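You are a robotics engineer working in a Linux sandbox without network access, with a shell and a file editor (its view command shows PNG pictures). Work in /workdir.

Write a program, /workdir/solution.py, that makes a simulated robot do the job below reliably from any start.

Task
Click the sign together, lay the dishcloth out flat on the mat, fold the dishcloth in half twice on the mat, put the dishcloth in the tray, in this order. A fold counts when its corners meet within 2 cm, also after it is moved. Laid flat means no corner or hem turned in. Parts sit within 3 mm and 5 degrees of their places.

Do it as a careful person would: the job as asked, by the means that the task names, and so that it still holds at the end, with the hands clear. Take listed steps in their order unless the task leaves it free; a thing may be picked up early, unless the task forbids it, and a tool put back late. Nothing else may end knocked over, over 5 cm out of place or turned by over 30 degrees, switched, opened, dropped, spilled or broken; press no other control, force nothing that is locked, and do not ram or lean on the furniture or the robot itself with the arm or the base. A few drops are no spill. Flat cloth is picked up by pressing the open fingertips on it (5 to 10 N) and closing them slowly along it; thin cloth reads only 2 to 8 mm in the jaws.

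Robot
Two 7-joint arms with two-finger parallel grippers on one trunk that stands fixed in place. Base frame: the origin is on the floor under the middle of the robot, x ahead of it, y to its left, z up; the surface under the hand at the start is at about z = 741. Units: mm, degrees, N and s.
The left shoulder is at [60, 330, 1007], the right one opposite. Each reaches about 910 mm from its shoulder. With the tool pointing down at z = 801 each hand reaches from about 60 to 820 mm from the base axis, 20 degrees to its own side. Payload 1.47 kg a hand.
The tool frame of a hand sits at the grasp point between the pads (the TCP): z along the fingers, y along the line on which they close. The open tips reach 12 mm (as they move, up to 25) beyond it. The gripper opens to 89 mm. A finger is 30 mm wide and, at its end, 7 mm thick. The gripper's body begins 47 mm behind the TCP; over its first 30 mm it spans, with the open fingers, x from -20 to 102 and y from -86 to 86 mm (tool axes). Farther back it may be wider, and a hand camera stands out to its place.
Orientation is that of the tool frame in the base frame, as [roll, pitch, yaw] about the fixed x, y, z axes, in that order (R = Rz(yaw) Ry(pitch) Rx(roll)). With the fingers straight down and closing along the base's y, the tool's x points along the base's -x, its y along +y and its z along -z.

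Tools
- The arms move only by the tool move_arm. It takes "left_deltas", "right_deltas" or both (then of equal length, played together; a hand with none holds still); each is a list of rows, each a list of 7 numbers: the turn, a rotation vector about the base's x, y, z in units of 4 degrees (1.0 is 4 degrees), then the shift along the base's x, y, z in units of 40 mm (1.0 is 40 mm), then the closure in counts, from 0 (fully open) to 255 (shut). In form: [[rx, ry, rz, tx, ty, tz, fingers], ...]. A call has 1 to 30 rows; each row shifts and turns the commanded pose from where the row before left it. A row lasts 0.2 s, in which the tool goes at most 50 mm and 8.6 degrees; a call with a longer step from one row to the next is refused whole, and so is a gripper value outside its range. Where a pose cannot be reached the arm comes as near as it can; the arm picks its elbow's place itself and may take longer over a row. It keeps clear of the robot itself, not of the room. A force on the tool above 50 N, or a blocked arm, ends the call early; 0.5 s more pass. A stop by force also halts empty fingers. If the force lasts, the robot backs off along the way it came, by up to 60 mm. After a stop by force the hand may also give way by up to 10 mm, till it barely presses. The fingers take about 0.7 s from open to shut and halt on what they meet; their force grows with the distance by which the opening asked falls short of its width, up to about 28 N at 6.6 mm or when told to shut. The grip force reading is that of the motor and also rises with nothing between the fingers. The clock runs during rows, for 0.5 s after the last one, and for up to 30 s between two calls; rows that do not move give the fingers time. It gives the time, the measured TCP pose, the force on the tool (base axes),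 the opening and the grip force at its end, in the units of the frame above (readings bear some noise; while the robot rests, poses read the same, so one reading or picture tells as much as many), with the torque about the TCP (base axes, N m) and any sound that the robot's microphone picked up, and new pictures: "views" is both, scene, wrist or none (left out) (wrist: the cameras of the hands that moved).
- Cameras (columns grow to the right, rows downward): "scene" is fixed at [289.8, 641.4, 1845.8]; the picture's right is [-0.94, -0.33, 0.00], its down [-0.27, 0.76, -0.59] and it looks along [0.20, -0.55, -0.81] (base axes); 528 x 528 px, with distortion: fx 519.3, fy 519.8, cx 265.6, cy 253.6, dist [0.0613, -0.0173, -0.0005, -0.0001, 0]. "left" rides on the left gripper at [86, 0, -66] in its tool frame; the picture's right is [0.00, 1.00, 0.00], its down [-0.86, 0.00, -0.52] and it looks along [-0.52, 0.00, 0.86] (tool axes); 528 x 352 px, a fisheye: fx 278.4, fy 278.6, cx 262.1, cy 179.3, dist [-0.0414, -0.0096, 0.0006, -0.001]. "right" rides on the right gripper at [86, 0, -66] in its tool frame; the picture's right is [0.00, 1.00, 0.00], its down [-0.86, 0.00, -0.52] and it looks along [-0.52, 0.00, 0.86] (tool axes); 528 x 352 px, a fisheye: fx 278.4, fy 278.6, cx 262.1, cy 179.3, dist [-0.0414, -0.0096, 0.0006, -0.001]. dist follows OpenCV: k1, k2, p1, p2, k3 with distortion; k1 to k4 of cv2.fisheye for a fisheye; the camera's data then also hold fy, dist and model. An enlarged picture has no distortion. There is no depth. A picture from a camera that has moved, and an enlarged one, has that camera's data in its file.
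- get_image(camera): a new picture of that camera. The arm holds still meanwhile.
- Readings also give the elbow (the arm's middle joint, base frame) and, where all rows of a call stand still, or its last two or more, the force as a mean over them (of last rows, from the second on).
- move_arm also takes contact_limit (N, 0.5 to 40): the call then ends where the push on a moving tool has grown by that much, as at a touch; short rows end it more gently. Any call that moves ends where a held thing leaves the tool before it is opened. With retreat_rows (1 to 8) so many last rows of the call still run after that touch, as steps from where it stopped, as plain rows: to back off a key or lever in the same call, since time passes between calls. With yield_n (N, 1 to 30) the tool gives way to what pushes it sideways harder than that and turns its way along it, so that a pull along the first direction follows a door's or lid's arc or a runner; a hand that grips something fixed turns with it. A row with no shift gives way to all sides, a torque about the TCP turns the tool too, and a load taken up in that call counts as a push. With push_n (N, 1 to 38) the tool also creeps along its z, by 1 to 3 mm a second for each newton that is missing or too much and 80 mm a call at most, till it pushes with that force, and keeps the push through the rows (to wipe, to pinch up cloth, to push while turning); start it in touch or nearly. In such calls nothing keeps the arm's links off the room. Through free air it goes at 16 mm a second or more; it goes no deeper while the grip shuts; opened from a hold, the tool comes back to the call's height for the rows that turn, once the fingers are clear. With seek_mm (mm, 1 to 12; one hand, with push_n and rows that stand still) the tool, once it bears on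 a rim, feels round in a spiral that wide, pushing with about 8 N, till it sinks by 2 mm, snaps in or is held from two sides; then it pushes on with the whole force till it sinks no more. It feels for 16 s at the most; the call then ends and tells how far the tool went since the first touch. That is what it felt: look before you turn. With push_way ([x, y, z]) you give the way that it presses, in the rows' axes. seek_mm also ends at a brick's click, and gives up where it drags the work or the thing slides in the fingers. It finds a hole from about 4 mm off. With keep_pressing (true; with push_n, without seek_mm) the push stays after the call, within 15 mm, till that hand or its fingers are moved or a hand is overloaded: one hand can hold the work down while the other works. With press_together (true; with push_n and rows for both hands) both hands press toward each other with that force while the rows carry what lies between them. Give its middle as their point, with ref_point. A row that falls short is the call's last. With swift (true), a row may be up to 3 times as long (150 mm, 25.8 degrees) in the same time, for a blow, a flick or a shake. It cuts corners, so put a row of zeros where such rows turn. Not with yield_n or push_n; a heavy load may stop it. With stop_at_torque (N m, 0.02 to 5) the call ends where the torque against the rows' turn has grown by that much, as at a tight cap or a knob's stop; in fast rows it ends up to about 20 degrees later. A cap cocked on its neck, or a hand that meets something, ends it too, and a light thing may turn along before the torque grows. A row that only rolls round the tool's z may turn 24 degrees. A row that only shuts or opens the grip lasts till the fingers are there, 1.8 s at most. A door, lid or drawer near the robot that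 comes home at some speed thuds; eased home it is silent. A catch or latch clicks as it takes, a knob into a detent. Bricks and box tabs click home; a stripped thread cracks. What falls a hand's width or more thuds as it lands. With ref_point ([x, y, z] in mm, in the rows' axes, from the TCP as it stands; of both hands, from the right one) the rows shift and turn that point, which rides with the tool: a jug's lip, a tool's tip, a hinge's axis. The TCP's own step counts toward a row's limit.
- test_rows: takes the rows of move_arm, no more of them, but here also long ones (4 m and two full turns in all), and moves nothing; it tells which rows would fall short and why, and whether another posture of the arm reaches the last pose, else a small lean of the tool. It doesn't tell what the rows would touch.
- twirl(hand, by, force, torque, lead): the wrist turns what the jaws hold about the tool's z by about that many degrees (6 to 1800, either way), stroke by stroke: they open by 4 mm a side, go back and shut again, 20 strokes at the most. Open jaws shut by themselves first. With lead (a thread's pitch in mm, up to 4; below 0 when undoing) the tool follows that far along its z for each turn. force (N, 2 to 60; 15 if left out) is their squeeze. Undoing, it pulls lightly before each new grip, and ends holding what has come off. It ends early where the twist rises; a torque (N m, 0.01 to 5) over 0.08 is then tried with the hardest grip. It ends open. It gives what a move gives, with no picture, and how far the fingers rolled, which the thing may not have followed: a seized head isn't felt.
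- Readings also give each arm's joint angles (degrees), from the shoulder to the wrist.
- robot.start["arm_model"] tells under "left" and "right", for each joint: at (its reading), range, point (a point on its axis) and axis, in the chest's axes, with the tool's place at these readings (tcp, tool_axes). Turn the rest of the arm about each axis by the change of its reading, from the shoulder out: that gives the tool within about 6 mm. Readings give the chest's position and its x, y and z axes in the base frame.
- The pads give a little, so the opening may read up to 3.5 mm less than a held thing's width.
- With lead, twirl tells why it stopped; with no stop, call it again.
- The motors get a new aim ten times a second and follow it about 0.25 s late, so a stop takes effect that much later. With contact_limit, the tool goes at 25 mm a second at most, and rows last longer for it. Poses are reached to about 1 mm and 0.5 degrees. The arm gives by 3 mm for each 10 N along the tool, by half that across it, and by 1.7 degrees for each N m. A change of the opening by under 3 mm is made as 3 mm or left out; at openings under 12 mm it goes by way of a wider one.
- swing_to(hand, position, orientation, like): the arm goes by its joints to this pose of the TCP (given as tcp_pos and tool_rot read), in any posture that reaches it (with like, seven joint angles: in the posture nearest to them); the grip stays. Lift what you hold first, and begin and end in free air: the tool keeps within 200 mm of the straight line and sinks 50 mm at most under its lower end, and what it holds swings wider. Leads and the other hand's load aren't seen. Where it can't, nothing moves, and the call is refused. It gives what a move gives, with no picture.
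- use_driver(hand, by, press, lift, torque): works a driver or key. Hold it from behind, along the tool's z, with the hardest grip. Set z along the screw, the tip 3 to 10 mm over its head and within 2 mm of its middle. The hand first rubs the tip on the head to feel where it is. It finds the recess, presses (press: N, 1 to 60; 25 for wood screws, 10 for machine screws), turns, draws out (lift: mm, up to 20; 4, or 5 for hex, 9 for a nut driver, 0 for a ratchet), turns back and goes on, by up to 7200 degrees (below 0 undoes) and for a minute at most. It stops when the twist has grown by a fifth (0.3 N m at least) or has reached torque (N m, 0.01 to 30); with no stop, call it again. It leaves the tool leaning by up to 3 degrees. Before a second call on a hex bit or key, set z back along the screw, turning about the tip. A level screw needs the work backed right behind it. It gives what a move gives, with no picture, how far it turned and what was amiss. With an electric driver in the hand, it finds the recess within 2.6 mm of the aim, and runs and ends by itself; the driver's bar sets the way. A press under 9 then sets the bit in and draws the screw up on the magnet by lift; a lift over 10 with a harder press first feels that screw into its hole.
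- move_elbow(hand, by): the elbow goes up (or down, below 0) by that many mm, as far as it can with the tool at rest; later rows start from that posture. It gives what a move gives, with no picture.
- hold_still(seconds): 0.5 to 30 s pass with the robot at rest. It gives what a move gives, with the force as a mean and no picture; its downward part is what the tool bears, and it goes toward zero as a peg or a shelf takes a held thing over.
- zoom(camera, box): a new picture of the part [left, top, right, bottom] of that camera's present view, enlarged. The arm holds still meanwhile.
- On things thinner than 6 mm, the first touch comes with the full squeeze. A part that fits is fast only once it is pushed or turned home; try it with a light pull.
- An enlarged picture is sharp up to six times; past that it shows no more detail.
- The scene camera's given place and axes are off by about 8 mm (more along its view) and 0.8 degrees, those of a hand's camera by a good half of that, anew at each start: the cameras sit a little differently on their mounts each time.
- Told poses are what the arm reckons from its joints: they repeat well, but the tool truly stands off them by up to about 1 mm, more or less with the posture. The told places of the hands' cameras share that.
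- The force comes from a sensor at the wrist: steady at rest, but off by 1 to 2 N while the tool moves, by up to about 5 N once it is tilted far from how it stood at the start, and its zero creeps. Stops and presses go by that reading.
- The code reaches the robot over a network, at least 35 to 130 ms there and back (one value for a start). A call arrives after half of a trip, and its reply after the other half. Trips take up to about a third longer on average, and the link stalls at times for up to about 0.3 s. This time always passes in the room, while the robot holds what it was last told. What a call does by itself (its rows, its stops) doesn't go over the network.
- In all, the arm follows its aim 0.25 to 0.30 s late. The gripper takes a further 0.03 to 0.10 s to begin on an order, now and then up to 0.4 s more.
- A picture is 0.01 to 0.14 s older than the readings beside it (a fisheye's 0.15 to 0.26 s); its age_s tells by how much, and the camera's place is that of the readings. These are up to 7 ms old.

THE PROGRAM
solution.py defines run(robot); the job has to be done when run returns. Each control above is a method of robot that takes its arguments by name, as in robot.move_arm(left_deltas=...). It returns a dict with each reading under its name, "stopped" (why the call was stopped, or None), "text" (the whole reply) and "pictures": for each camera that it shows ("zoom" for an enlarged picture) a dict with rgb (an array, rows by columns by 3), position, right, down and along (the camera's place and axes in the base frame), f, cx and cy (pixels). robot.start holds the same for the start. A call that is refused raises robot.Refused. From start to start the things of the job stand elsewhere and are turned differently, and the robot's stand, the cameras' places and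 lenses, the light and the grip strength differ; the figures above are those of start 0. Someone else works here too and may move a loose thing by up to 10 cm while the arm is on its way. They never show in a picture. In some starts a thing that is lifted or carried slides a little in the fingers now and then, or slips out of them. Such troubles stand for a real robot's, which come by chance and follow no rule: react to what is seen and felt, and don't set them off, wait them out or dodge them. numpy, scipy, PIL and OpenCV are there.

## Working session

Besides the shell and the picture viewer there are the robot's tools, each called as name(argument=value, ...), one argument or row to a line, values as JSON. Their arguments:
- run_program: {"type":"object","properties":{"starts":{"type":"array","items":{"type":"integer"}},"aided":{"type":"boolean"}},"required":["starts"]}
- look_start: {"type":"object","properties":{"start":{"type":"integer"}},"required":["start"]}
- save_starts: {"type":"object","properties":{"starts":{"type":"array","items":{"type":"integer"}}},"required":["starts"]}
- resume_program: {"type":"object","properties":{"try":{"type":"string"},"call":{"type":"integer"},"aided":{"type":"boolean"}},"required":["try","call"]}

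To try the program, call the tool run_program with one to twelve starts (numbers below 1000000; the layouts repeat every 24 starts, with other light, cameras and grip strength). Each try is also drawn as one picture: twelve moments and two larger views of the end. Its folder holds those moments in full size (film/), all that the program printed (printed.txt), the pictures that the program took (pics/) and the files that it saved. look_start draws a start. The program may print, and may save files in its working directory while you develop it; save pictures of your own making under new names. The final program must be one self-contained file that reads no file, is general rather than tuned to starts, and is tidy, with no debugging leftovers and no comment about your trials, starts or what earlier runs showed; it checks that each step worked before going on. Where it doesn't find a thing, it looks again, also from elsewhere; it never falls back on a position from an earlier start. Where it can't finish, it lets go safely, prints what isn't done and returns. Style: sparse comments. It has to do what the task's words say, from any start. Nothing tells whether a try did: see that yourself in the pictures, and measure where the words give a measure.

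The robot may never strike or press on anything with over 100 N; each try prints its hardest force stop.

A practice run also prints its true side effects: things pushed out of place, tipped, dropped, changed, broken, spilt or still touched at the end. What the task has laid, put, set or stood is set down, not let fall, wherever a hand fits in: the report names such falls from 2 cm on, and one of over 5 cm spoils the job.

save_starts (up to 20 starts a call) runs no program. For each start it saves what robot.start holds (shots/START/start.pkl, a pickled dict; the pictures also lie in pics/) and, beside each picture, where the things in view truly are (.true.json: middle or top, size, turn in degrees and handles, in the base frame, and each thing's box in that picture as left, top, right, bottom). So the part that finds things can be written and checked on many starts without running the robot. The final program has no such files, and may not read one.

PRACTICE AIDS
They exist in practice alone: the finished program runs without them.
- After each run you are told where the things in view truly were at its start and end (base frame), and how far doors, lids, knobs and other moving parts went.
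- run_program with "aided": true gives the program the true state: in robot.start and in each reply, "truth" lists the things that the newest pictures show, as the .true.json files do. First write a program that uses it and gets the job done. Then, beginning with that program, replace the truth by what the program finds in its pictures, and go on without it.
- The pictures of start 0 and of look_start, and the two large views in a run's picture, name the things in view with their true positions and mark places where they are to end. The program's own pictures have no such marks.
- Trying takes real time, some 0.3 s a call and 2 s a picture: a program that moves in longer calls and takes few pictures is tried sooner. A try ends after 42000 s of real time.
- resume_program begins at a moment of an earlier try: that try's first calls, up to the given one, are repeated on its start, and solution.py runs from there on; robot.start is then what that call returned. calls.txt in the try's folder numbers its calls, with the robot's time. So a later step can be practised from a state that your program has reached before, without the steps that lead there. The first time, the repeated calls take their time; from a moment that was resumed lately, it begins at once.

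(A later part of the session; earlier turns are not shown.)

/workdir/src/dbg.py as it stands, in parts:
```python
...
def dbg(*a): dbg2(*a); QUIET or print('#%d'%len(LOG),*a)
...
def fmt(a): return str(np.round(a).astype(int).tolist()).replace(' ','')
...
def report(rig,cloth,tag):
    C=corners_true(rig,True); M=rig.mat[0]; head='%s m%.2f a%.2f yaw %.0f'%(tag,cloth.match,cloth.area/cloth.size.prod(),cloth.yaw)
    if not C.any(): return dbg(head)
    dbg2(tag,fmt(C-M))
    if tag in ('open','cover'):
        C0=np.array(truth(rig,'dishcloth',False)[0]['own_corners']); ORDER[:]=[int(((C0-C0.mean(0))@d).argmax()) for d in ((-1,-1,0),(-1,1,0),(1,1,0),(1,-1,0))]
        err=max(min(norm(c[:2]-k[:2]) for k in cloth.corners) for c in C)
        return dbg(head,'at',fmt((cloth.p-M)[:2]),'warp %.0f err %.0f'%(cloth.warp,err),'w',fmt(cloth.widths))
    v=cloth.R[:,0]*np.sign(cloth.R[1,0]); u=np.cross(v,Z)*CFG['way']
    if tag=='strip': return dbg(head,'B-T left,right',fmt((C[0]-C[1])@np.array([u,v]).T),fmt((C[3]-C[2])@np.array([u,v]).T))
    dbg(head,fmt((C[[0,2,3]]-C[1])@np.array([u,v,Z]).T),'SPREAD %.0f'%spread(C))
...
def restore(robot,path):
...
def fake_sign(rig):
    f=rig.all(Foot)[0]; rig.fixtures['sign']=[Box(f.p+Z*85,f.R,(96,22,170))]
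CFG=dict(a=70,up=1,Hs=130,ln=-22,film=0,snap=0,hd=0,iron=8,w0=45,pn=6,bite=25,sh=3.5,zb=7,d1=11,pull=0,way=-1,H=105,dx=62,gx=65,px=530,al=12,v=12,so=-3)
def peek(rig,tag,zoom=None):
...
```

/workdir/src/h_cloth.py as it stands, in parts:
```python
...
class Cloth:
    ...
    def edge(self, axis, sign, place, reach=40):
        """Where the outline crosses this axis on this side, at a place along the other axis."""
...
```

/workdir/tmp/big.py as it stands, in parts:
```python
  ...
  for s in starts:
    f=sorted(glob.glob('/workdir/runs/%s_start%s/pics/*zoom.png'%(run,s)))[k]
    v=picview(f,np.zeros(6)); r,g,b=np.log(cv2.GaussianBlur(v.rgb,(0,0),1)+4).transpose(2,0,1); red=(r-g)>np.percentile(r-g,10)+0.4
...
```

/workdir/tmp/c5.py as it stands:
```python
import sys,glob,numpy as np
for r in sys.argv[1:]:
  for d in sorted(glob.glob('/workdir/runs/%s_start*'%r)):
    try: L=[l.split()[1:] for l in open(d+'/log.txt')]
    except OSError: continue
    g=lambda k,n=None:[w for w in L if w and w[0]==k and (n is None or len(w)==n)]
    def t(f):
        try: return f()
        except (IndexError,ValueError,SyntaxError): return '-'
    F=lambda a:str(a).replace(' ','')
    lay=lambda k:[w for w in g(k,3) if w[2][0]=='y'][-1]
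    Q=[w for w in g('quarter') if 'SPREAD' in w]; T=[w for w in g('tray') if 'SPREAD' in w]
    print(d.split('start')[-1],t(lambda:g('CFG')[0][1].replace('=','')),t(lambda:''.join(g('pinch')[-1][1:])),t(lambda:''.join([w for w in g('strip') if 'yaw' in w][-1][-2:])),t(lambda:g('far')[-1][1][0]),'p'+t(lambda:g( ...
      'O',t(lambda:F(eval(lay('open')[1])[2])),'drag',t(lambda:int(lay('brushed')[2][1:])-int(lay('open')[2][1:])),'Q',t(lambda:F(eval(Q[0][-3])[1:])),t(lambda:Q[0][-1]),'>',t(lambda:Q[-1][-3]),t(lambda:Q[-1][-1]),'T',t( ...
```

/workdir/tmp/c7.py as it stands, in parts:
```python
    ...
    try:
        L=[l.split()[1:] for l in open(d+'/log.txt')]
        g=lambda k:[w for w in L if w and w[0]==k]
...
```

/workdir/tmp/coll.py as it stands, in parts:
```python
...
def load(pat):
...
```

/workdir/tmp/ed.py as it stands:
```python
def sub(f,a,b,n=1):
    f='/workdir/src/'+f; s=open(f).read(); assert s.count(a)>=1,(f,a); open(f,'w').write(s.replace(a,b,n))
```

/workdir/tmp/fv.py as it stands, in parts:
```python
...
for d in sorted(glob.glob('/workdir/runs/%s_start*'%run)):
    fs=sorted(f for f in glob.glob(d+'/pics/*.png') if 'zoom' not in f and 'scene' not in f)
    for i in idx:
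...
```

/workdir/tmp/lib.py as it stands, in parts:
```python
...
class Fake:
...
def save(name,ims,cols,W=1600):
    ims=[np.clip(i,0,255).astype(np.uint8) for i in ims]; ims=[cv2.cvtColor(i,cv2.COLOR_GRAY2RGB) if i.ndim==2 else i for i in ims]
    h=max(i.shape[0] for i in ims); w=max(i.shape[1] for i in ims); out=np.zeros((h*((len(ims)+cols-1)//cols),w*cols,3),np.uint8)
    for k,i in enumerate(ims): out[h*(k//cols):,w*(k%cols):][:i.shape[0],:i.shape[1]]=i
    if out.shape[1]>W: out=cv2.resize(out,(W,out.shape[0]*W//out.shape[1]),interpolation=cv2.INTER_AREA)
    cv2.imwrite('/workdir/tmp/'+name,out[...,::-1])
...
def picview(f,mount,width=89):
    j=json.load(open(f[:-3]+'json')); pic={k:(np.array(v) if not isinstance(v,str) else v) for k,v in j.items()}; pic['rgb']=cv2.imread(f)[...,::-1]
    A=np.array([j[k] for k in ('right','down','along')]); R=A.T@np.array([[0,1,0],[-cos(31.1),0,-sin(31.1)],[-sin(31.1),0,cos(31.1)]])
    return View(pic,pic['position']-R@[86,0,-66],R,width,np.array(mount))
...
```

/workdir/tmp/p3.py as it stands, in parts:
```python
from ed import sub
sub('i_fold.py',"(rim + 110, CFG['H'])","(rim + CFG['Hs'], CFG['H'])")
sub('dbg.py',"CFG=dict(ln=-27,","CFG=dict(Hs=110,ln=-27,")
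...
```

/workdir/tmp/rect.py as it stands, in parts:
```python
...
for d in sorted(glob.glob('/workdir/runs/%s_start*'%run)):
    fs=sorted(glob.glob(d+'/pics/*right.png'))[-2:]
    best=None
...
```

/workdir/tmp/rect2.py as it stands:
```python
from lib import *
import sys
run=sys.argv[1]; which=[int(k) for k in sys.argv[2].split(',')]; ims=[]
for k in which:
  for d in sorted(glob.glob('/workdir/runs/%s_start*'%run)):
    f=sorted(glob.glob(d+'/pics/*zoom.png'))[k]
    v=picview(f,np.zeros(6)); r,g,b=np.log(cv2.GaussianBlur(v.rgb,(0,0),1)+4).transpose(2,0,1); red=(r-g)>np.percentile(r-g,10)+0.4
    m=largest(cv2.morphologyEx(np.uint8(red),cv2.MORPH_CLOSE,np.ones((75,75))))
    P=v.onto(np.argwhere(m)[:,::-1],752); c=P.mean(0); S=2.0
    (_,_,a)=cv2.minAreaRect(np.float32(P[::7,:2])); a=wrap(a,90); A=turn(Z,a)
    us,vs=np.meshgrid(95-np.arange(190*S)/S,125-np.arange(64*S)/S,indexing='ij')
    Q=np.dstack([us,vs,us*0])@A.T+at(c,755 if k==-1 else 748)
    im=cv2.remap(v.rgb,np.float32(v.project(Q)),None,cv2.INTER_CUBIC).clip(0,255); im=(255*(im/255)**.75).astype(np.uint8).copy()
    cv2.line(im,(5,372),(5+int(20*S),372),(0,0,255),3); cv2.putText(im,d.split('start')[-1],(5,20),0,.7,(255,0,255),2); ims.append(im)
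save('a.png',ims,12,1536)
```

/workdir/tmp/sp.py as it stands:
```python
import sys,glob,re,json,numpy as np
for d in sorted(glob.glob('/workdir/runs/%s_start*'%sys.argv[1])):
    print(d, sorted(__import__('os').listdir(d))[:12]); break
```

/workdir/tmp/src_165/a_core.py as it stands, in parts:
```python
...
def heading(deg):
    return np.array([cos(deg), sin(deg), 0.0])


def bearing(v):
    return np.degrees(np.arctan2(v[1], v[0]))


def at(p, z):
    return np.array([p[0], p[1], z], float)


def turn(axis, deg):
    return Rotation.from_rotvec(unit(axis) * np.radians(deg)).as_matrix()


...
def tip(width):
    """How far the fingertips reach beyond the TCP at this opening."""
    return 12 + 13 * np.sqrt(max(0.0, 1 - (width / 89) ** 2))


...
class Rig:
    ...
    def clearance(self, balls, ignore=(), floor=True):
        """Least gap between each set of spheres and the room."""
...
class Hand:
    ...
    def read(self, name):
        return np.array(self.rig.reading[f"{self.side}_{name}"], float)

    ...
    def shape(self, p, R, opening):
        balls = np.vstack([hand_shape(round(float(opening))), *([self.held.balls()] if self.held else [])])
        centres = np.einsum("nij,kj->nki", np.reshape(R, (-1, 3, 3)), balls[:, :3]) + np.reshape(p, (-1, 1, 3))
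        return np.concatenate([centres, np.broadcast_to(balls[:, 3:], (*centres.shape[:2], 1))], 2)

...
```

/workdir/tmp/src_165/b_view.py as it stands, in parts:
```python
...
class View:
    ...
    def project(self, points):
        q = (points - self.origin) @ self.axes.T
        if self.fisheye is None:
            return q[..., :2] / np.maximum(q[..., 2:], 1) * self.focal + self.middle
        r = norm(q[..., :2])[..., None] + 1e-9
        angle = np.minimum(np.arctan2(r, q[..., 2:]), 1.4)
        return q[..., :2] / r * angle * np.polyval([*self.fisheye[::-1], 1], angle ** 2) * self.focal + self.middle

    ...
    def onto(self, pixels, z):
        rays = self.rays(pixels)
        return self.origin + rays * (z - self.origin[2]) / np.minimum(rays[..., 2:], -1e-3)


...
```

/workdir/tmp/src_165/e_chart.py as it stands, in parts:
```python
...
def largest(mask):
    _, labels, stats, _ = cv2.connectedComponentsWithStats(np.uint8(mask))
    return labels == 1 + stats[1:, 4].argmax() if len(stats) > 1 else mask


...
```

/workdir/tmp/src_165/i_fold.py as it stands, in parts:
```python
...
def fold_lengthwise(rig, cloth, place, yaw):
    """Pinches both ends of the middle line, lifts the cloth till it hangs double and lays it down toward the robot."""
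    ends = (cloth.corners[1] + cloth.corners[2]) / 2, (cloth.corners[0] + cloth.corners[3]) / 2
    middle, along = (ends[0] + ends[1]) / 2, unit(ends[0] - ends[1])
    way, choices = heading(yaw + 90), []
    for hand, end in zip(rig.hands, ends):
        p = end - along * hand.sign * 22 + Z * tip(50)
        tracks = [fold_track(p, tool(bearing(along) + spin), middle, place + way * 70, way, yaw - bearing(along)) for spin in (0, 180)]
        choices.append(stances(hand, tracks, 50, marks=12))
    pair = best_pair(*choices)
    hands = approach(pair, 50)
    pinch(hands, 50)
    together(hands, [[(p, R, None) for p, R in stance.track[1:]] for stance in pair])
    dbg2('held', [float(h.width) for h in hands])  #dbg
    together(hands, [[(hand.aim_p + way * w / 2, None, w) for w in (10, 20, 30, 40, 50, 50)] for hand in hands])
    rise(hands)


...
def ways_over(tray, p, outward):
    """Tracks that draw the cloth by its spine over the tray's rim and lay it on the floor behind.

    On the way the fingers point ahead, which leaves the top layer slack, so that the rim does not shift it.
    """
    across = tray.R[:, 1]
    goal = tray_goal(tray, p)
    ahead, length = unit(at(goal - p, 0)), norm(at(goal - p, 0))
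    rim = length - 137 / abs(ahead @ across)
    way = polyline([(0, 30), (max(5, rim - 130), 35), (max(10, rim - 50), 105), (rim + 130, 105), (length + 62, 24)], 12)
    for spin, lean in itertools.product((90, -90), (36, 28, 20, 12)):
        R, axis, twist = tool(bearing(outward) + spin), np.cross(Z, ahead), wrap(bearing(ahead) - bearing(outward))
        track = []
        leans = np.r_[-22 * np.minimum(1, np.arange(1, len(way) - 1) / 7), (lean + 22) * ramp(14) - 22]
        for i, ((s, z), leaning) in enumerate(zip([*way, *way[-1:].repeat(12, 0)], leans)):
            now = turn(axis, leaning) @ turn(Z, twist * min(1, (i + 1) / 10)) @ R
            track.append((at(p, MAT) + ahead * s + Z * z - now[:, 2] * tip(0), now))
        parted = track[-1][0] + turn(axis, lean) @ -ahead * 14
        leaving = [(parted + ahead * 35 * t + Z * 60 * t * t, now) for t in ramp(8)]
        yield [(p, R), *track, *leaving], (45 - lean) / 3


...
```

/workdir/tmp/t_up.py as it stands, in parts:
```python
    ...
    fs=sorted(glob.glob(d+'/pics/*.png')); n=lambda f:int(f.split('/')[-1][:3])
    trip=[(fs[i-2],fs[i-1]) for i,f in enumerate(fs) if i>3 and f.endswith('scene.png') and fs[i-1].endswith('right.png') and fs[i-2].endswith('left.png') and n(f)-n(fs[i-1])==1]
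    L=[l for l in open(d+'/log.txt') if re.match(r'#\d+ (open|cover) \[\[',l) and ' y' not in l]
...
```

```bash
cd /workdir/tmp && cat > strip.py <<'E'
from lib import *
import sys,re
ims=[]
for d in sorted(glob.glob('/workdir/runs/%s_start*'%sys.argv[1]))[:int(sys.argv[2])]:
    T=sorted(glob.glob(d+'/pics/*.png')); lefts=[i for i,f in enumerate(T) if f.endswith('left.png')]
    z=[i for i,f in enumerate(T) if f.endswith('zoom.png')][0]
    L=[i for i in lefts if i<z and T[i+1].endswith('right.png') and T[i+2].endswith('scene.png')]
    i=L[-2]
    log=open(d+'/log.txt').read(); C=np.array(eval(re.findall(r'strip (\[\[.*)',log)[-1]),float)
    M=json.load(open(glob.glob(d+'/pics/000_scene.true.json')[0])) if 0 else None
    row=[]
    for f,sgn in ((T[i],1),(T[i+1],-1)):
        v=picview(f,np.zeros(6)); r,g,b=np.log(cv2.GaussianBlur(v.rgb,(0,0),.7)+4).transpose(2,0,1); red=(r-g)>np.median(r-g)+0.35
        m=largest(cv2.morphologyEx(np.uint8(red),cv2.MORPH_CLOSE,np.ones((25,25))))
        P=v.onto(np.argwhere(m)[:,::-1],743); c=P.mean(0); a=bearing(C[1]-C[2])-90; A=turn(Z,a); S=1.6
        us,vs=np.meshgrid(95-np.arange(190*S)/S,(230 if sgn>0 else 0)-np.arange(230*S)/S,indexing='ij')
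        Q=np.dstack([us,vs,us*0])@A.T+at(c,743)
        row.append(cv2.remap(v.rgb,np.float32(v.project(Q)),None,cv2.INTER_CUBIC).clip(0,255))
    im=np.hstack(row); im=(255*(im/255)**.75).astype(np.uint8).copy()
    for x in range(16,im.shape[1],32): im[::6,x]=(0,0,255)
    cv2.putText(im,d.split('start')[-1],(5,20),0,.7,(255,0,255),2); ims.append(im)
save('a.png',ims,2,1480)
E
rm -f a.png; python3 strip.py 166 6
```

```text
(no output)
```

View /workdir/tmp/a.png

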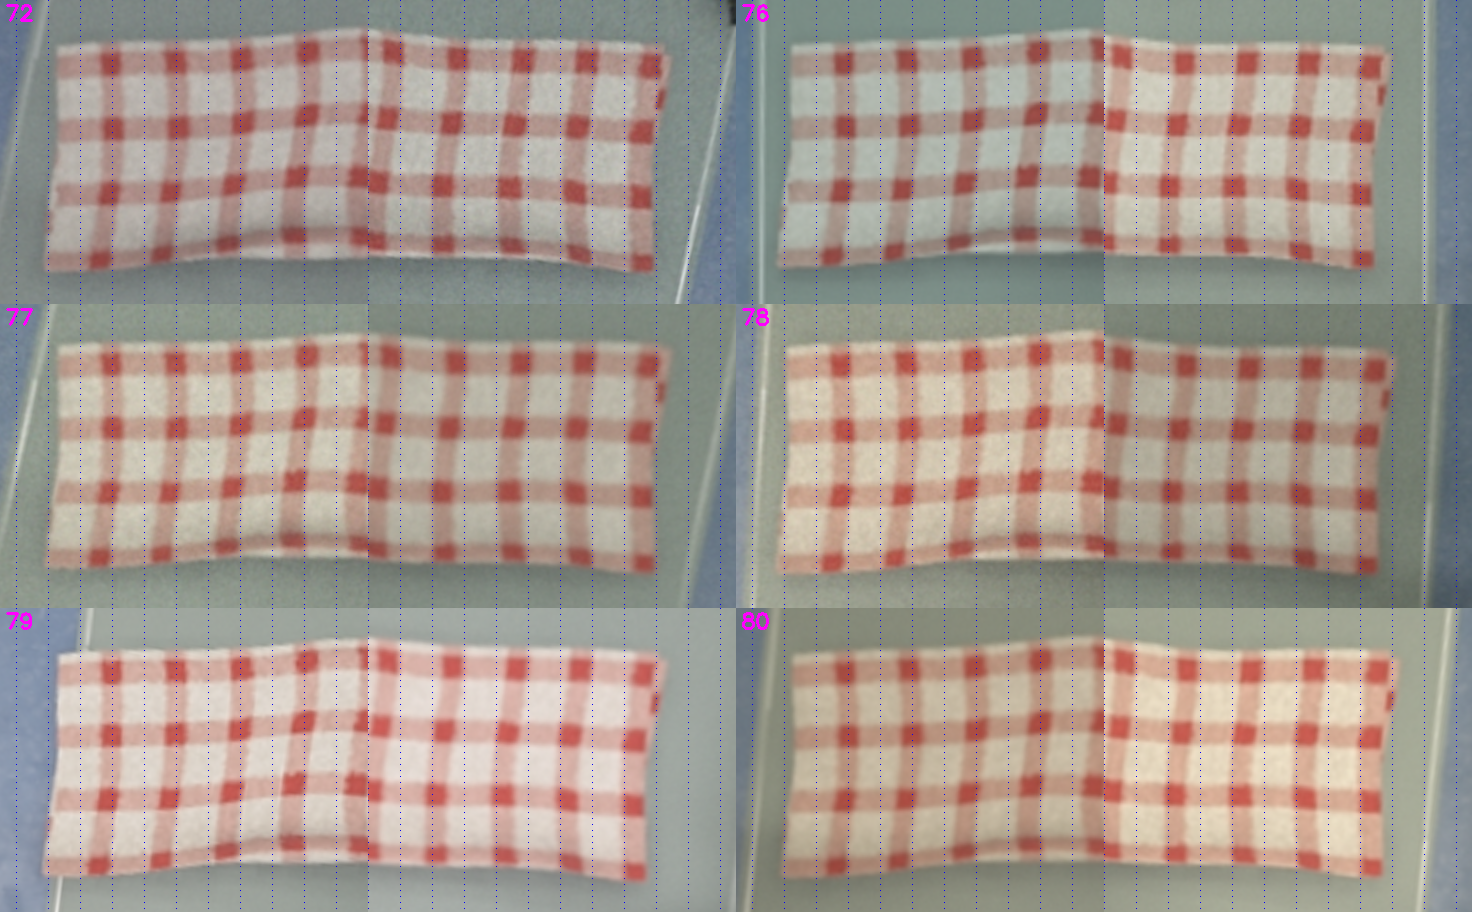

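```bash
cd /workdir/tmp && python3 - <<'E'
from ed import sub
sub('i_fold.py',"middle, place + way * 70, way, yaw - bearing(along)) for spin in (0, 180)]","middle, place + way * 70, turn(Z, CFG['sk']) @ way, yaw - bearing(along))\n                  for spin in (0, 180)]")
sub('dbg.py',"CFG=dict(a=70,","CFG=dict(sk=0,a=70,")
sub('dbg.py',"    if tag=='strip': return","    if tag=='strip': dbg('shear',fmt([(cloth.edge(0,s,45,15)-cloth.edge(0,s,-45,15))*141/90 for s in (1,-1)]))\n    if tag=='strip': return")
s=open('c5.py').read()
s=s.replace("t(lambda:g('CFG')[0][1].replace('=','')),","t(lambda:''.join(g('CFG')[0][1:]).replace('=','')),'sh',t(lambda:g('shear')[-1][1]),")
open('c5.py','w').write(s)
E
cd /workdir; cat > dev/cfgs.txt <<'E'
76 a=47,sk=6,d1=9
77 a=47,sk=6,d1=9
78 a=47,sk=6,d1=9
79 a=47,sk=12,d1=8
83 a=47,sk=12,d1=8
94 a=47,sk=12,d1=8
80 a=70,sk=6,d1=10
82 a=70,sk=6,d1=10
89 a=70,sk=6,d1=10
* a=70,sk=12,d1=9
E
./mk.sh e69
```

```text
(no output)
```

run_program(
  starts=[76,77,78,79,83,94,80,82,89,85,95,72],
  aided=true,
)

```text
start 76: the program ran to its end; ended at 422 s after 229 calls; force stops 0; side effects: none; picture: runs/167_start76/film.png
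truly, at the start (base frame, mm): card frame middle [619.0, -209.0, 769.0], turned 18.0 degrees; offer card middle [644.0, 78.0, 778.0], turned -92.0 degrees; header clip middle [706.0, 148.0, 755.0], turned 96.0 degrees; sign post middle [659.0, -328.0, 749.0], turned 115.0 degrees; sign post middle [742.0, -320.0, 749.0], turned -153.0 degrees; dishcloth middle [402.0, 270.0, 739.0], its own corners [[249.0, 472.0, 741.0], [223.0, 204.0, 671.0], [547.0, 77.0, 742.0], [631.0, 345.0, 741.0]], 100% lying open; mat top [440.0, -150.0, 741.0], turned -90.0 degrees; show tray top [490.0, -585.0, 744.0], turned -92.0 degrees
truly, at the end (base frame, mm): card frame middle [619.0, -209.0, 769.0], turned 18.0 degrees; offer card middle [644.0, 78.0, 778.0], turned -92.0 degrees; header clip middle [706.0, 148.0, 755.0], turned 96.0 degrees; sign post middle [659.0, -328.0, 749.0], turned 115.0 degrees; sign post middle [742.0, -320.0, 749.0], turned -153.0 degrees; dishcloth middle [418.0, -574.0, 751.0], its own corners [[490.0, -485.0, 754.0], [484.0, -480.0, 752.0], [486.0, -479.0, 750.0], [487.0, -486.0, 745.0]], 26% lying open; mat top [440.0, -150.0, 741.0], turned -90.0 degrees; show tray top [490.0, -585.0, 744.0], turned -92.0 degrees; tray middle [490.0, -585.0, 771.0], turned -92.0 degrees
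Trying again: not all layers of the cloth were taken.

start 77: the program ran to its end; ended at 279 s after 154 calls; force stops 0; side effects: none; picture: runs/167_start77/film.png
truly, at the start (base frame, mm): card frame middle [683.0, -55.0, 768.0], turned -178.0 degrees; offer card middle [697.0, 162.0, 778.0], turned -103.0 degrees; header clip middle [634.0, 251.0, 755.0], turned 95.0 degrees; sign post middle [738.0, -223.0, 749.0], turned 125.0 degrees; sign post middle [677.0, -166.0, 749.0], turned -86.0 degrees; dishcloth middle [400.0, 307.0, 739.0], its own corners [[221.0, 406.0, 675.0], [227.0, 132.0, 738.0], [622.0, 213.0, 741.0], [561.0, 488.0, 741.0]], 100% lying open; mat top [440.0, -50.0, 741.0], turned -90.0 degrees; show tray top [524.0, -487.0, 744.0], turned -81.0 degrees; sign foot middle [665.0, 50.0, 752.0], turned -90.0 degrees; card block middle [696.0, 162.0, 750.0], turned -103.0 degrees; tray middle [524.0, -487.0, 771.0], turned -81.0 degrees
truly, at the end (base frame, mm): card frame middle [683.0, -55.0, 768.0], turned -178.0 degrees; offer card middle [697.0, 162.0, 778.0], turned -103.0 degrees; header clip middle [634.0, 251.0, 755.0], turned 95.0 degrees; sign post middle [738.0, -223.0, 749.0], turned 125.0 degrees; sign post middle [677.0, -166.0, 749.0], turned -86.0 degrees; dishcloth middle [528.0, -467.0, 750.0], its own corners [[584.0, -364.0, 766.0], [581.0, -363.0, 768.0], [579.0, -370.0, 756.0], [585.0, -379.0, 745.0]], 26% lying open; mat top [440.0, -50.0, 741.0], turned -90.0 degrees; show tray top [524.0, -487.0, 744.0], turned -81.0 degrees; tray middle [524.0, -487.0, 771.0], turned -81.0 degrees

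start 78: the program ran to its end; ended at 292 s after 159 calls; force stops 0; side effects: none; picture: runs/167_start78/film.png
truly, at the start (base frame, mm): card frame middle [730.0, -184.0, 768.0], turned 11.0 degrees; offer card middle [705.0, 273.0, 778.0], turned -88.0 degrees; header clip middle [632.0, 271.0, 755.0], turned 58.0 degrees; sign post middle [732.0, 163.0, 749.0], turned -108.0 degrees; sign post middle [698.0, 32.0, 749.0], turned -12.0 degrees; dishcloth middle [421.0, 375.0, 740.0], its own corners [[241.0, 553.0, 741.0], [213.0, 275.0, 709.0], [593.0, 205.0, 742.0], [638.0, 483.0, 741.0]], 100% lying open; mat top [440.0, 50.0, 741.0], turned -90.0 degrees; show tray top [475.0, -394.0, 744.0], turned -90.0 degrees; tray middle [475.0, -394.0, 771.0], turned -90.0 degrees; sign foot middle [665.0, 150.0, 752.0], turned -90.0 degrees; card block middle [703.0, 273.0, 750.0], turned -88.0 degrees
truly, at the end (base frame, mm): card frame middle [730.0, -184.0, 768.0], turned 11.0 degrees; offer card middle [705.0, 273.0, 778.0], turned -88.0 degrees; header clip middle [632.0, 271.0, 755.0], turned 58.0 degrees; sign post middle [732.0, 163.0, 749.0], turned -108.0 degrees; sign post middle [698.0, 32.0, 749.0], turned -12.0 degrees; dishcloth middle [445.0, -379.0, 749.0], its own corners [[519.0, -288.0, 756.0], [517.0, -283.0, 760.0], [511.0, -289.0, 748.0], [515.0, -300.0, 745.0]], 26% lying open; mat top [440.0, 50.0, 741.0], turned -90.0 degrees; show tray top [475.0, -394.0, 744.0], turned -90.0 degrees; tray middle [475.0, -394.0, 771.0], turned -90.0 degrees

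start 79: the program ran to its end; ended at 291 s after 155 calls; force stops 0; side effects: none; picture: runs/167_start79/film.png
truly, at the start (base frame, mm): card frame middle [712.0, -244.0, 768.0], turned 175.0 degrees; offer card middle [581.0, 219.0, 778.0], turned -60.0 degrees; header clip middle [592.0, 334.0, 755.0], turned -137.0 degrees; sign post middle [651.0, -147.0, 749.0], turned -98.0 degrees; sign post middle [597.0, -94.0, 749.0], turned 95.0 degrees; dishcloth middle [361.0, 337.0, 739.0], its own corners [[212.0, 542.0, 741.0], [173.0, 276.0, 679.0], [502.0, 141.0, 742.0], [592.0, 407.0, 741.0]], 100% lying open; mat top [390.0, -50.0, 741.0], turned -90.0 degrees; show tray top [499.0, -434.0, 744.0], turned -95.0 degrees; card block middle [579.0, 218.0, 750.0], turned -60.0 degrees; sign foot middle [615.0, 50.0, 752.0], turned -90.0 degrees; leaflet middle [812.0, 90.0, 873.0], turned -90.0 degrees
truly, at the end (base frame, mm): card frame middle [712.0, -244.0, 768.0], turned 175.0 degrees; offer card middle [581.0, 219.0, 778.0], turned -60.0 degrees; header clip middle [585.0, 335.0, 755.0], turned -145.0 degrees; sign post middle [651.0, -147.0, 749.0], turned -98.0 degrees; sign post middle [597.0, -94.0, 749.0], turned 95.0 degrees; dishcloth middle [433.0, -417.0, 750.0], its own corners [[499.0, -323.0, 759.0], [488.0, -318.0, 767.0], [492.0, -323.0, 758.0], [496.0, -328.0, 750.0]], 26% lying open; mat top [390.0, -50.0, 741.0], turned -90.0 degrees; show tray top [499.0, -434.0, 744.0], turned -95.0 degrees; tray middle [499.0, -434.0, 771.0], turned -95.0 degrees

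start 83: the program ran to its end; ended at 300 s after 166 calls; force stops 0; side effects: none; picture: runs/167_start83/film.png
truly, at the start (base frame, mm): card frame middle [715.0, -44.0, 768.0], turned 104.0 degrees; offer card middle [625.0, 317.0, 778.0], turned -119.0 degrees; header clip middle [758.0, 407.0, 755.0], turned -20.0 degrees; sign post middle [694.0, -169.0, 749.0], turned -71.0 degrees; sign post middle [615.0, 53.0, 750.0], turned -17.0 degrees; dishcloth middle [400.0, 460.0, 739.0], its own corners [[233.0, 651.0, 740.0], [225.0, 379.0, 673.0], [556.0, 276.0, 742.0], [623.0, 549.0, 741.0]], 99% lying open; mat top [440.0, 50.0, 741.0], turned -90.0 degrees; show tray top [565.0, -367.0, 744.0], turned -94.0 degrees; card block middle [623.0, 318.0, 750.0], turned -119.0 degrees; tray middle [565.0, -367.0, 771.0], turned -94.0 degrees; sign foot middle [665.0, 150.0, 752.0], turned -90.0 degrees
truly, at the end (base frame, mm): card frame middle [715.0, -44.0, 768.0], turned 104.0 degrees; offer card middle [625.0, 317.0, 778.0], turned -119.0 degrees; header clip middle [758.0, 407.0, 755.0], turned -20.0 degrees; sign post middle [694.0, -169.0, 749.0], turned -71.0 degrees; sign post middle [615.0, 53.0, 750.0], turned -17.0 degrees; dishcloth middle [495.0, -363.0, 750.0], its own corners [[559.0, -259.0, 754.0], [559.0, -264.0, 747.0], [554.0, -266.0, 746.0], [557.0, -273.0, 745.0]], 25% lying open; mat top [440.0, 50.0, 741.0], turned -90.0 degrees; show tray top [565.0, -367.0, 744.0], turned -94.0 degrees; tray middle [565.0, -367.0, 771.0], turned -94.0 degrees; stock carton middle [870.0, -470.0, 795.0], turned -90.0 degrees

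start 94: the program ran to its end; ended at 415 s after 213 calls; force stops 0; side effects: none; picture: runs/167_start94/film.png
truly, at the start (base frame, mm): card frame middle [702.0, -204.0, 768.0], turned -170.0 degrees; offer card middle [639.0, 302.0, 778.0], turned -62.0 degrees; header clip middle [679.0, 409.0, 755.0], turned 107.0 degrees; sign post middle [761.0, -99.0, 749.0], turned -139.0 degrees; sign post middle [645.0, -81.0, 749.0], turned -127.0 degrees; dishcloth middle [405.0, 338.0, 739.0], its own corners [[227.0, 515.0, 731.0], [223.0, 237.0, 686.0], [576.0, 168.0, 742.0], [620.0, 446.0, 741.0]], 100% lying open; mat top [440.0, 0.0, 741.0], turned -90.0 degrees; show tray top [540.0, -423.0, 744.0], turned -98.0 degrees; card block middle [637.0, 301.0, 750.0], turned -62.0 degrees; tray middle [540.0, -423.0, 771.0], turned -98.0 degrees; sign foot middle [665.0, 100.0, 752.0], turned -90.0 degrees
truly, at the end (base frame, mm): card frame middle [702.0, -204.0, 768.0], turned -170.0 degrees; offer card middle [639.0, 302.0, 778.0], turned -62.0 degrees; header clip middle [679.0, 409.0, 755.0], turned 107.0 degrees; sign post middle [761.0, -99.0, 749.0], turned -139.0 degrees; sign post middle [645.0, -81.0, 749.0], turned -127.0 degrees; dishcloth middle [477.0, -400.0, 751.0], its own corners [[552.0, -316.0, 757.0], [541.0, -307.0, 766.0], [546.0, -310.0, 762.0], [547.0, -314.0, 755.0]], 26% lying open; mat top [440.0, 0.0, 741.0], turned -90.0 degrees; show tray top [540.0, -423.0, 744.0], turned -98.0 degrees; tray middle [540.0, -423.0, 771.0], turned -98.0 degrees
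Trying again: not all layers of the cloth were taken.

start 80: the program ran to its end; ended at 348 s after 180 calls; force stops 0; side effects: none; picture: runs/167_start80/film.png
truly, at the start (base frame, mm): card frame middle [684.0, -127.0, 768.0], turned -114.0 degrees; offer card middle [679.0, 257.0, 778.0], turned -88.0 degrees; header clip middle [702.0, 403.0, 755.0], turned 6.0 degrees; sign post middle [610.0, 261.0, 749.0], turned -27.0 degrees; sign post middle [803.0, -183.0, 749.0], turned 130.0 degrees; dishcloth middle [409.0, 314.0, 740.0], its own corners [[273.0, 526.0, 741.0], [222.0, 265.0, 677.0], [545.0, 121.0, 742.0], [633.0, 347.0, 741.0]], 97% lying open; mat top [440.0, 0.0, 741.0], turned -90.0 degrees; show tray top [522.0, -421.0, 744.0], turned -87.0 degrees; card block middle [677.0, 256.0, 750.0], turned -88.0 degrees; sign foot middle [665.0, 100.0, 752.0], turned -90.0 degrees; tray middle [522.0, -421.0, 771.0], turned -87.0 degrees
truly, at the end (base frame, mm): card frame middle [684.0, -127.0, 768.0], turned -114.0 degrees; offer card middle [679.0, 257.0, 778.0], turned -88.0 degrees; header clip middle [702.0, 403.0, 755.0], turned 6.0 degrees; sign post middle [610.0, 261.0, 749.0], turned -27.0 degrees; sign post middle [803.0, -183.0, 749.0], turned 130.0 degrees; dishcloth middle [471.0, -411.0, 750.0], its own corners [[535.0, -315.0, 755.0], [527.0, -311.0, 758.0], [530.0, -311.0, 756.0], [532.0, -316.0, 746.0]], 28% lying open; mat top [440.0, 0.0, 741.0], turned -90.0 degrees; show tray top [522.0, -421.0, 744.0], turned -87.0 degrees; tray middle [522.0, -421.0, 771.0], turned -87.0 degrees

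start 82: the program ran to its end; ended at 287 s after 156 calls; force stops 0; side effects: none; picture: runs/167_start82/film.png
truly, at the start (base frame, mm): card frame middle [700.0, -240.0, 768.0], turned -79.0 degrees; offer card middle [743.0, 162.0, 778.0], turned -100.0 degrees; header clip middle [721.0, 269.0, 755.0], turned -3.0 degrees; sign post middle [676.0, -98.0, 750.0], turned -20.0 degrees; sign post middle [767.0, -70.0, 749.0], turned 109.0 degrees; dishcloth middle [461.0, 312.0, 740.0], its own corners [[267.0, 431.0, 698.0], [274.0, 153.0, 736.0], [673.0, 198.0, 741.0], [637.0, 477.0, 741.0]], 100% lying open; mat top [490.0, -50.0, 741.0], turned -90.0 degrees; show tray top [592.0, -472.0, 744.0], turned -91.0 degrees; sign foot middle [715.0, 50.0, 752.0], turned -90.0 degrees
truly, at the end (base frame, mm): card frame middle [700.0, -240.0, 768.0], turned -79.0 degrees; offer card middle [743.0, 162.0, 778.0], turned -100.0 degrees; header clip middle [721.0, 269.0, 755.0], turned -3.0 degrees; sign post middle [676.0, -98.0, 750.0], turned -20.0 degrees; sign post middle [767.0, -70.0, 749.0], turned 109.0 degrees; dishcloth middle [518.0, -460.0, 751.0], its own corners [[576.0, -363.0, 759.0], [574.0, -364.0, 757.0], [579.0, -363.0, 756.0], [582.0, -367.0, 748.0]], 26% lying open; mat top [490.0, -50.0, 741.0], turned -90.0 degrees; show tray top [592.0, -472.0, 744.0], turned -91.0 degrees; tray middle [592.0, -472.0, 772.0], turned -91.0 degrees

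start 89: the program ran to its end; ended at 308 s after 165 calls; force stops 0; side effects: none; picture: runs/167_start89/film.png
truly, at the start (base frame, mm): card frame middle [640.0, -146.0, 769.0], turned -168.0 degrees; offer card middle [687.0, 216.0, 778.0], turned -70.0 degrees; header clip middle [716.0, 326.0, 755.0], turned -90.0 degrees; sign post middle [650.0, -49.0, 749.0], turned 162.0 degrees; sign post middle [723.0, -103.0, 749.0], turned -98.0 degrees; dishcloth middle [384.0, 328.0, 736.0], its own corners [[230.0, 485.0, 689.0], [228.0, 206.0, 674.0], [569.0, 178.0, 742.0], [584.0, 459.0, 741.0]], 92% lying open; mat top [440.0, 0.0, 741.0], turned -90.0 degrees; show tray top [495.0, -425.0, 744.0], turned -99.0 degrees; tray middle [495.0, -425.0, 771.0], turned -99.0 degrees; card block middle [686.0, 216.0, 750.0], turned -70.0 degrees; sign foot middle [665.0, 100.0, 752.0], turned -90.0 degrees; leaflet middle [860.0, 113.0, 873.0], turned -88.0 degrees; stock carton middle [870.0, -520.0, 795.0], turned -90.0 degrees
truly, at the end (base frame, mm): card frame middle [640.0, -146.0, 769.0], turned -168.0 degrees; offer card middle [687.0, 216.0, 778.0], turned -70.0 degrees; header clip middle [716.0, 326.0, 755.0], turned -90.0 degrees; sign post middle [650.0, -49.0, 749.0], turned 162.0 degrees; sign post middle [723.0, -103.0, 749.0], turned -98.0 degrees; dishcloth middle [422.0, -402.0, 751.0], its own corners [[499.0, -321.0, 760.0], [492.0, -315.0, 759.0], [495.0, -314.0, 758.0], [495.0, -316.0, 754.0]], 26% lying open; mat top [440.0, 0.0, 741.0], turned -90.0 degrees; show tray top [495.0, -425.0, 744.0], turned -99.0 degrees; tray middle [495.0, -425.0, 771.0], turned -99.0 degrees

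start 85: the program ran to its end; ended at 315 s after 170 calls; force stops 0; side effects: none; picture: runs/167_start85/film.png
truly, at the start (base frame, mm): card frame middle [709.0, -202.0, 768.0], turned -128.0 degrees; offer card middle [615.0, 223.0, 778.0], turned -64.0 degrees; header clip middle [547.0, 405.0, 755.0], turned 57.0 degrees; sign post middle [599.0, -66.0, 775.0], turned -109.0 degrees; sign post middle [591.0, -142.0, 749.0], turned -141.0 degrees; dishcloth middle [373.0, 349.0, 742.0], its own corners [[222.0, 549.0, 741.0], [165.0, 282.0, 697.0], [521.0, 160.0, 742.0], [585.0, 426.0, 751.0]], 100% lying open; mat top [390.0, -50.0, 741.0], turned -90.0 degrees; show tray top [501.0, -437.0, 744.0], turned -84.0 degrees; card block middle [613.0, 223.0, 750.0], turned -64.0 degrees; sign foot middle [615.0, 50.0, 752.0], turned -90.0 degrees; tray middle [501.0, -437.0, 771.0], turned -84.0 degrees; leaflet middle [774.0, 87.0, 873.0], turned -91.0 degrees
truly, at the end (base frame, mm): card frame middle [709.0, -202.0, 768.0], turned -128.0 degrees; offer card middle [615.0, 223.0, 778.0], turned -64.0 degrees; header clip middle [547.0, 405.0, 755.0], turned 57.0 degrees; sign post middle [599.0, -66.0, 775.0], turned -109.0 degrees; sign post middle [591.0, -142.0, 749.0], turned -141.0 degrees; dishcloth middle [440.0, -432.0, 750.0], its own corners [[493.0, -332.0, 759.0], [487.0, -329.0, 756.0], [494.0, -329.0, 754.0], [498.0, -332.0, 746.0]], 26% lying open; mat top [390.0, -50.0, 741.0], turned -90.0 degrees; show tray top [501.0, -437.0, 744.0], turned -84.0 degrees; tray middle [501.0, -437.0, 771.0], turned -84.0 degrees

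start 95: the program ran to its end; ended at 297 s after 159 calls; force stops 0; side effects: none; picture: runs/167_start95/film.png
truly, at the start (base frame, mm): card frame middle [769.0, -265.0, 768.0], turned -172.0 degrees; offer card middle [757.0, 193.0, 778.0], turned -61.0 degrees; header clip middle [639.0, 404.0, 755.0], turned -21.0 degrees; sign post middle [698.0, -104.0, 749.0], turned 169.0 degrees; sign post middle [768.0, 85.0, 749.0], turned 62.0 degrees; dishcloth middle [460.0, 263.0, 740.0], its own corners [[267.0, 393.0, 703.0], [269.0, 113.0, 731.0], [666.0, 141.0, 741.0], [633.0, 399.0, 772.0]], 100% lying open; mat top [490.0, -50.0, 741.0], turned -90.0 degrees; show tray top [537.0, -486.0, 744.0], turned -103.0 degrees; tray middle [537.0, -486.0, 771.0], turned -103.0 degrees; card block middle [756.0, 192.0, 750.0], turned -61.0 degrees; sign foot middle [715.0, 50.0, 752.0], turned -90.0 degrees
truly, at the end (base frame, mm): card frame middle [769.0, -265.0, 768.0], turned -172.0 degrees; offer card middle [757.0, 193.0, 778.0], turned -61.0 degrees; header clip middle [639.0, 404.0, 755.0], turned -21.0 degrees; sign post middle [698.0, -104.0, 749.0], turned 169.0 degrees; sign post middle [768.0, 85.0, 749.0], turned 62.0 degrees; dishcloth middle [469.0, -455.0, 750.0], its own corners [[557.0, -376.0, 760.0], [545.0, -369.0, 770.0], [540.0, -373.0, 760.0], [542.0, -379.0, 749.0]], 27% lying open; mat top [490.0, -50.0, 741.0], turned -90.0 degrees; show tray top [537.0, -486.0, 744.0], turned -103.0 degrees; tray middle [537.0, -486.0, 771.0], turned -103.0 degrees

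start 72: the program ran to its end; ended at 312 s after 174 calls; force stops 0; side effects: none; picture: runs/167_start72/film.png
truly, at the start (base frame, mm): card frame middle [678.0, -317.0, 769.0], turned -164.0 degrees; offer card middle [693.0, 149.0, 778.0], turned -87.0 degrees; header clip middle [689.0, 272.0, 755.0], turned 82.0 degrees; sign post middle [685.0, -209.0, 749.0], turned 176.0 degrees; sign post middle [670.0, -111.0, 749.0], turned 98.0 degrees; dishcloth middle [458.0, 253.0, 739.0], its own corners [[316.0, 462.0, 741.0], [273.0, 199.0, 674.0], [592.0, 52.0, 742.0], [691.0, 315.0, 741.0]], 100% lying open; mat top [490.0, -100.0, 741.0], turned -90.0 degrees; show tray top [545.0, -543.0, 744.0], turned -80.0 degrees
truly, at the end (base frame, mm): card frame middle [678.0, -317.0, 769.0], turned -164.0 degrees; offer card middle [693.0, 149.0, 778.0], turned -87.0 degrees; header clip middle [689.0, 272.0, 755.0], turned 82.0 degrees; sign post middle [685.0, -209.0, 749.0], turned 176.0 degrees; sign post middle [670.0, -111.0, 749.0], turned 98.0 degrees; dishcloth middle [557.0, -528.0, 750.0], its own corners [[612.0, -427.0, 754.0], [600.0, -425.0, 761.0], [599.0, -420.0, 764.0], [585.0, -425.0, 759.0]], 27% lying open; mat top [490.0, -100.0, 741.0], turned -90.0 degrees; show tray top [545.0, -543.0, 744.0], turned -80.0 degrees; tray middle [545.0, -543.0, 771.0], turned -80.0 degrees
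```

```bash
cd /workdir && python3 tmp/c5.py 167 | cut -c1-240; cd tmp; rm -f a.png; python3 rect2.py 167 -2,-1
```

```text
72 a70,sk12,d19 sh [0,15] [2.4,2.4] [24,-5][4,-9] r p0 sc 9/7 6/3 O [2,-15,18] drag 5 Q [[0,-5,2],[3,-7,11]] 22 > [[23,-4,0],[1,-5,2],[3,-7,10]] 23 T [[15,-2,-5],[0,-5,-3],[-11,-10,-10]] 28 m0.93
76 a47,sk6,d19 sh [9,16] [4.3,2.3] [1,-3][5,-5] r p5 sc 6/4 4/3 4/3 O [20,-8,7] drag 2 Q [[3,1,1],[18,7,4]] 21 > [[1,-3,-2],[4,0,1],[6,-2,4]] 8 T [[-1,-7,-5],[2,-1,2],[-4,-6,4]] 10 m0.90
77 a47,sk6,d19 sh [4,12] [3.1,2.4] [-1,-5][6,-7] r p0 sc 6/5 7/3 O [18,0,4] drag 4 Q [[1,9,1],[16,18,3]] 29 > [[-2,-6,-1],[0,9,1],[2,8,3]] 15 T [[-5,-10,-11],[-3,7,12],[-6,5,10]] 28 m0.90
78 a47,sk6,d19 sh [5,11] [2.4,2.4] [0,-4][6,-7] l p0 sc 8/5 7/3 O [20,6,8] drag 16 Q [[1,12,-1],[12,9,6]] 19 > [[1,-4,-2],[0,13,0],[6,8,4]] 17 T [[-4,-11,-3],[-6,6,12],[-8,1,8]] 23 m0.90
79 a47,sk12,d18 sh [9,16] [2.4,2.4] [-2,-2][6,-6] r p28 sc 8/6 6/3 O [18,8,3] drag 2 Q [[6,11,2],[16,18,0]] 27 > [[-2,-2,-1],[5,11,1],[4,11,2]] 15 T [[-4,-5,-8],[4,5,9],[-7,0,1]] 21 m0.87
80 a70,sk6,d110 sh [4,11] [3.6,2.4] [1,-6][5,-7] r p0 sc 8/6 3/3 O [8,-3,14] drag 2 Q [[2,2,0],[10,13,8]] 23 > [[3,-6,-2],[2,2,0],[-1,4,7]] 14 T [[-2,-5,-10],[3,0,2],[-5,-4,-1]] 14 m0.88
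82 a70,sk6,d110 sh [7,10] [2.4,2.4] [-1,-4][4,-6] r p0 sc 8/5 3/3 O [6,4,12] drag 0 Q [[-1,9,2],[3,7,5]] 13 > [[0,-4,-1],[-1,9,2],[-3,5,4]] 13 T [[-3,-4,-8],[5,0,1],[3,0,3]] 13 m0.87
83 a47,sk12,d18 sh [9,13] [2.5,2.8] [0,-2][5,-6] l p0 sc 8/6 4/4 O [8,11,2] drag 24 Q [[0,13,0],[5,15,1]] 18 > [[0,-2,-2],[1,13,-1],[0,11,1]] 15 T [[-3,-7,-1],[-5,2,1],[-5,7,8]] 17 m0.88
85 a70,sk12,d19 sh [13,11] [2.3,2.3] [0,-4][4,-5] r p17 sc 8/5 4/3 O [13,-1,16] drag 1 Q [[7,10,1],[12,12,8]] 22 > [[-1,-4,-2],[7,10,0],[2,5,7]] 16 T [[-4,-4,-8],[7,1,2],[1,-3,5]] 15 m0.89
89 a70,sk6,d110 sh [9,17] [2.5,2.5] [0,-2][5,-6] l p0 sc 8/4 3/3 O [-1,-16,17] drag 20 Q [[2,6,1],[-2,-7,15]] 20 > [[0,-2,-2],[2,4,0],[-2,-6,7]] 13 T [[0,-2,-4],[3,-1,1],[-5,-7,2]] 9 m0.86
94 a47,sk12,d18 sh [4,11] [2.3,2.3] [1,-5][5,-7] r p1 sc 7/4 7/2 4/4 O [24,-8,5] drag 0 Q [[8,6,1],[22,13,4]] 27 > [[2,-4,-2],[8,6,1],[-2,-8,2]] 18 T [[-1,-4,-7],[5,3,4],[-6,-6,-5]] 17 m0.87
95 a70,sk12,d19 sh [6,12] [2.5,4.7] [0,-5][6,-7] r p3 sc 6/6 7/3 O [7,-1,14] drag 2 Q [[2,7,1],[8,14,8]] 22 > [[1,-6,-1],[1,6,2],[-4,3,8]] 14 T [[-3,-6,-11],[-4,5,10],[-17,-1,0]] 23 m0.89
```

View /workdir/tmp/a.png

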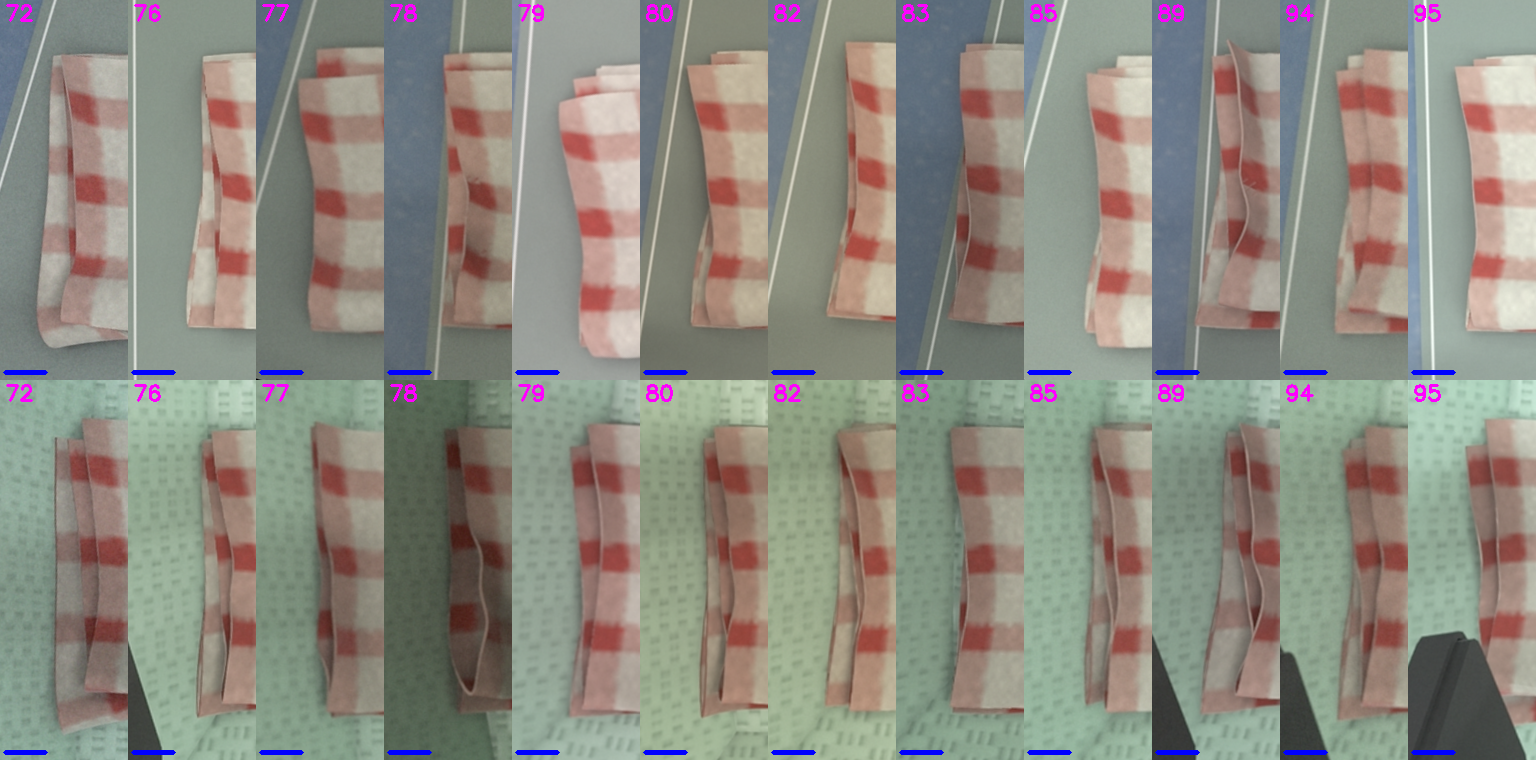

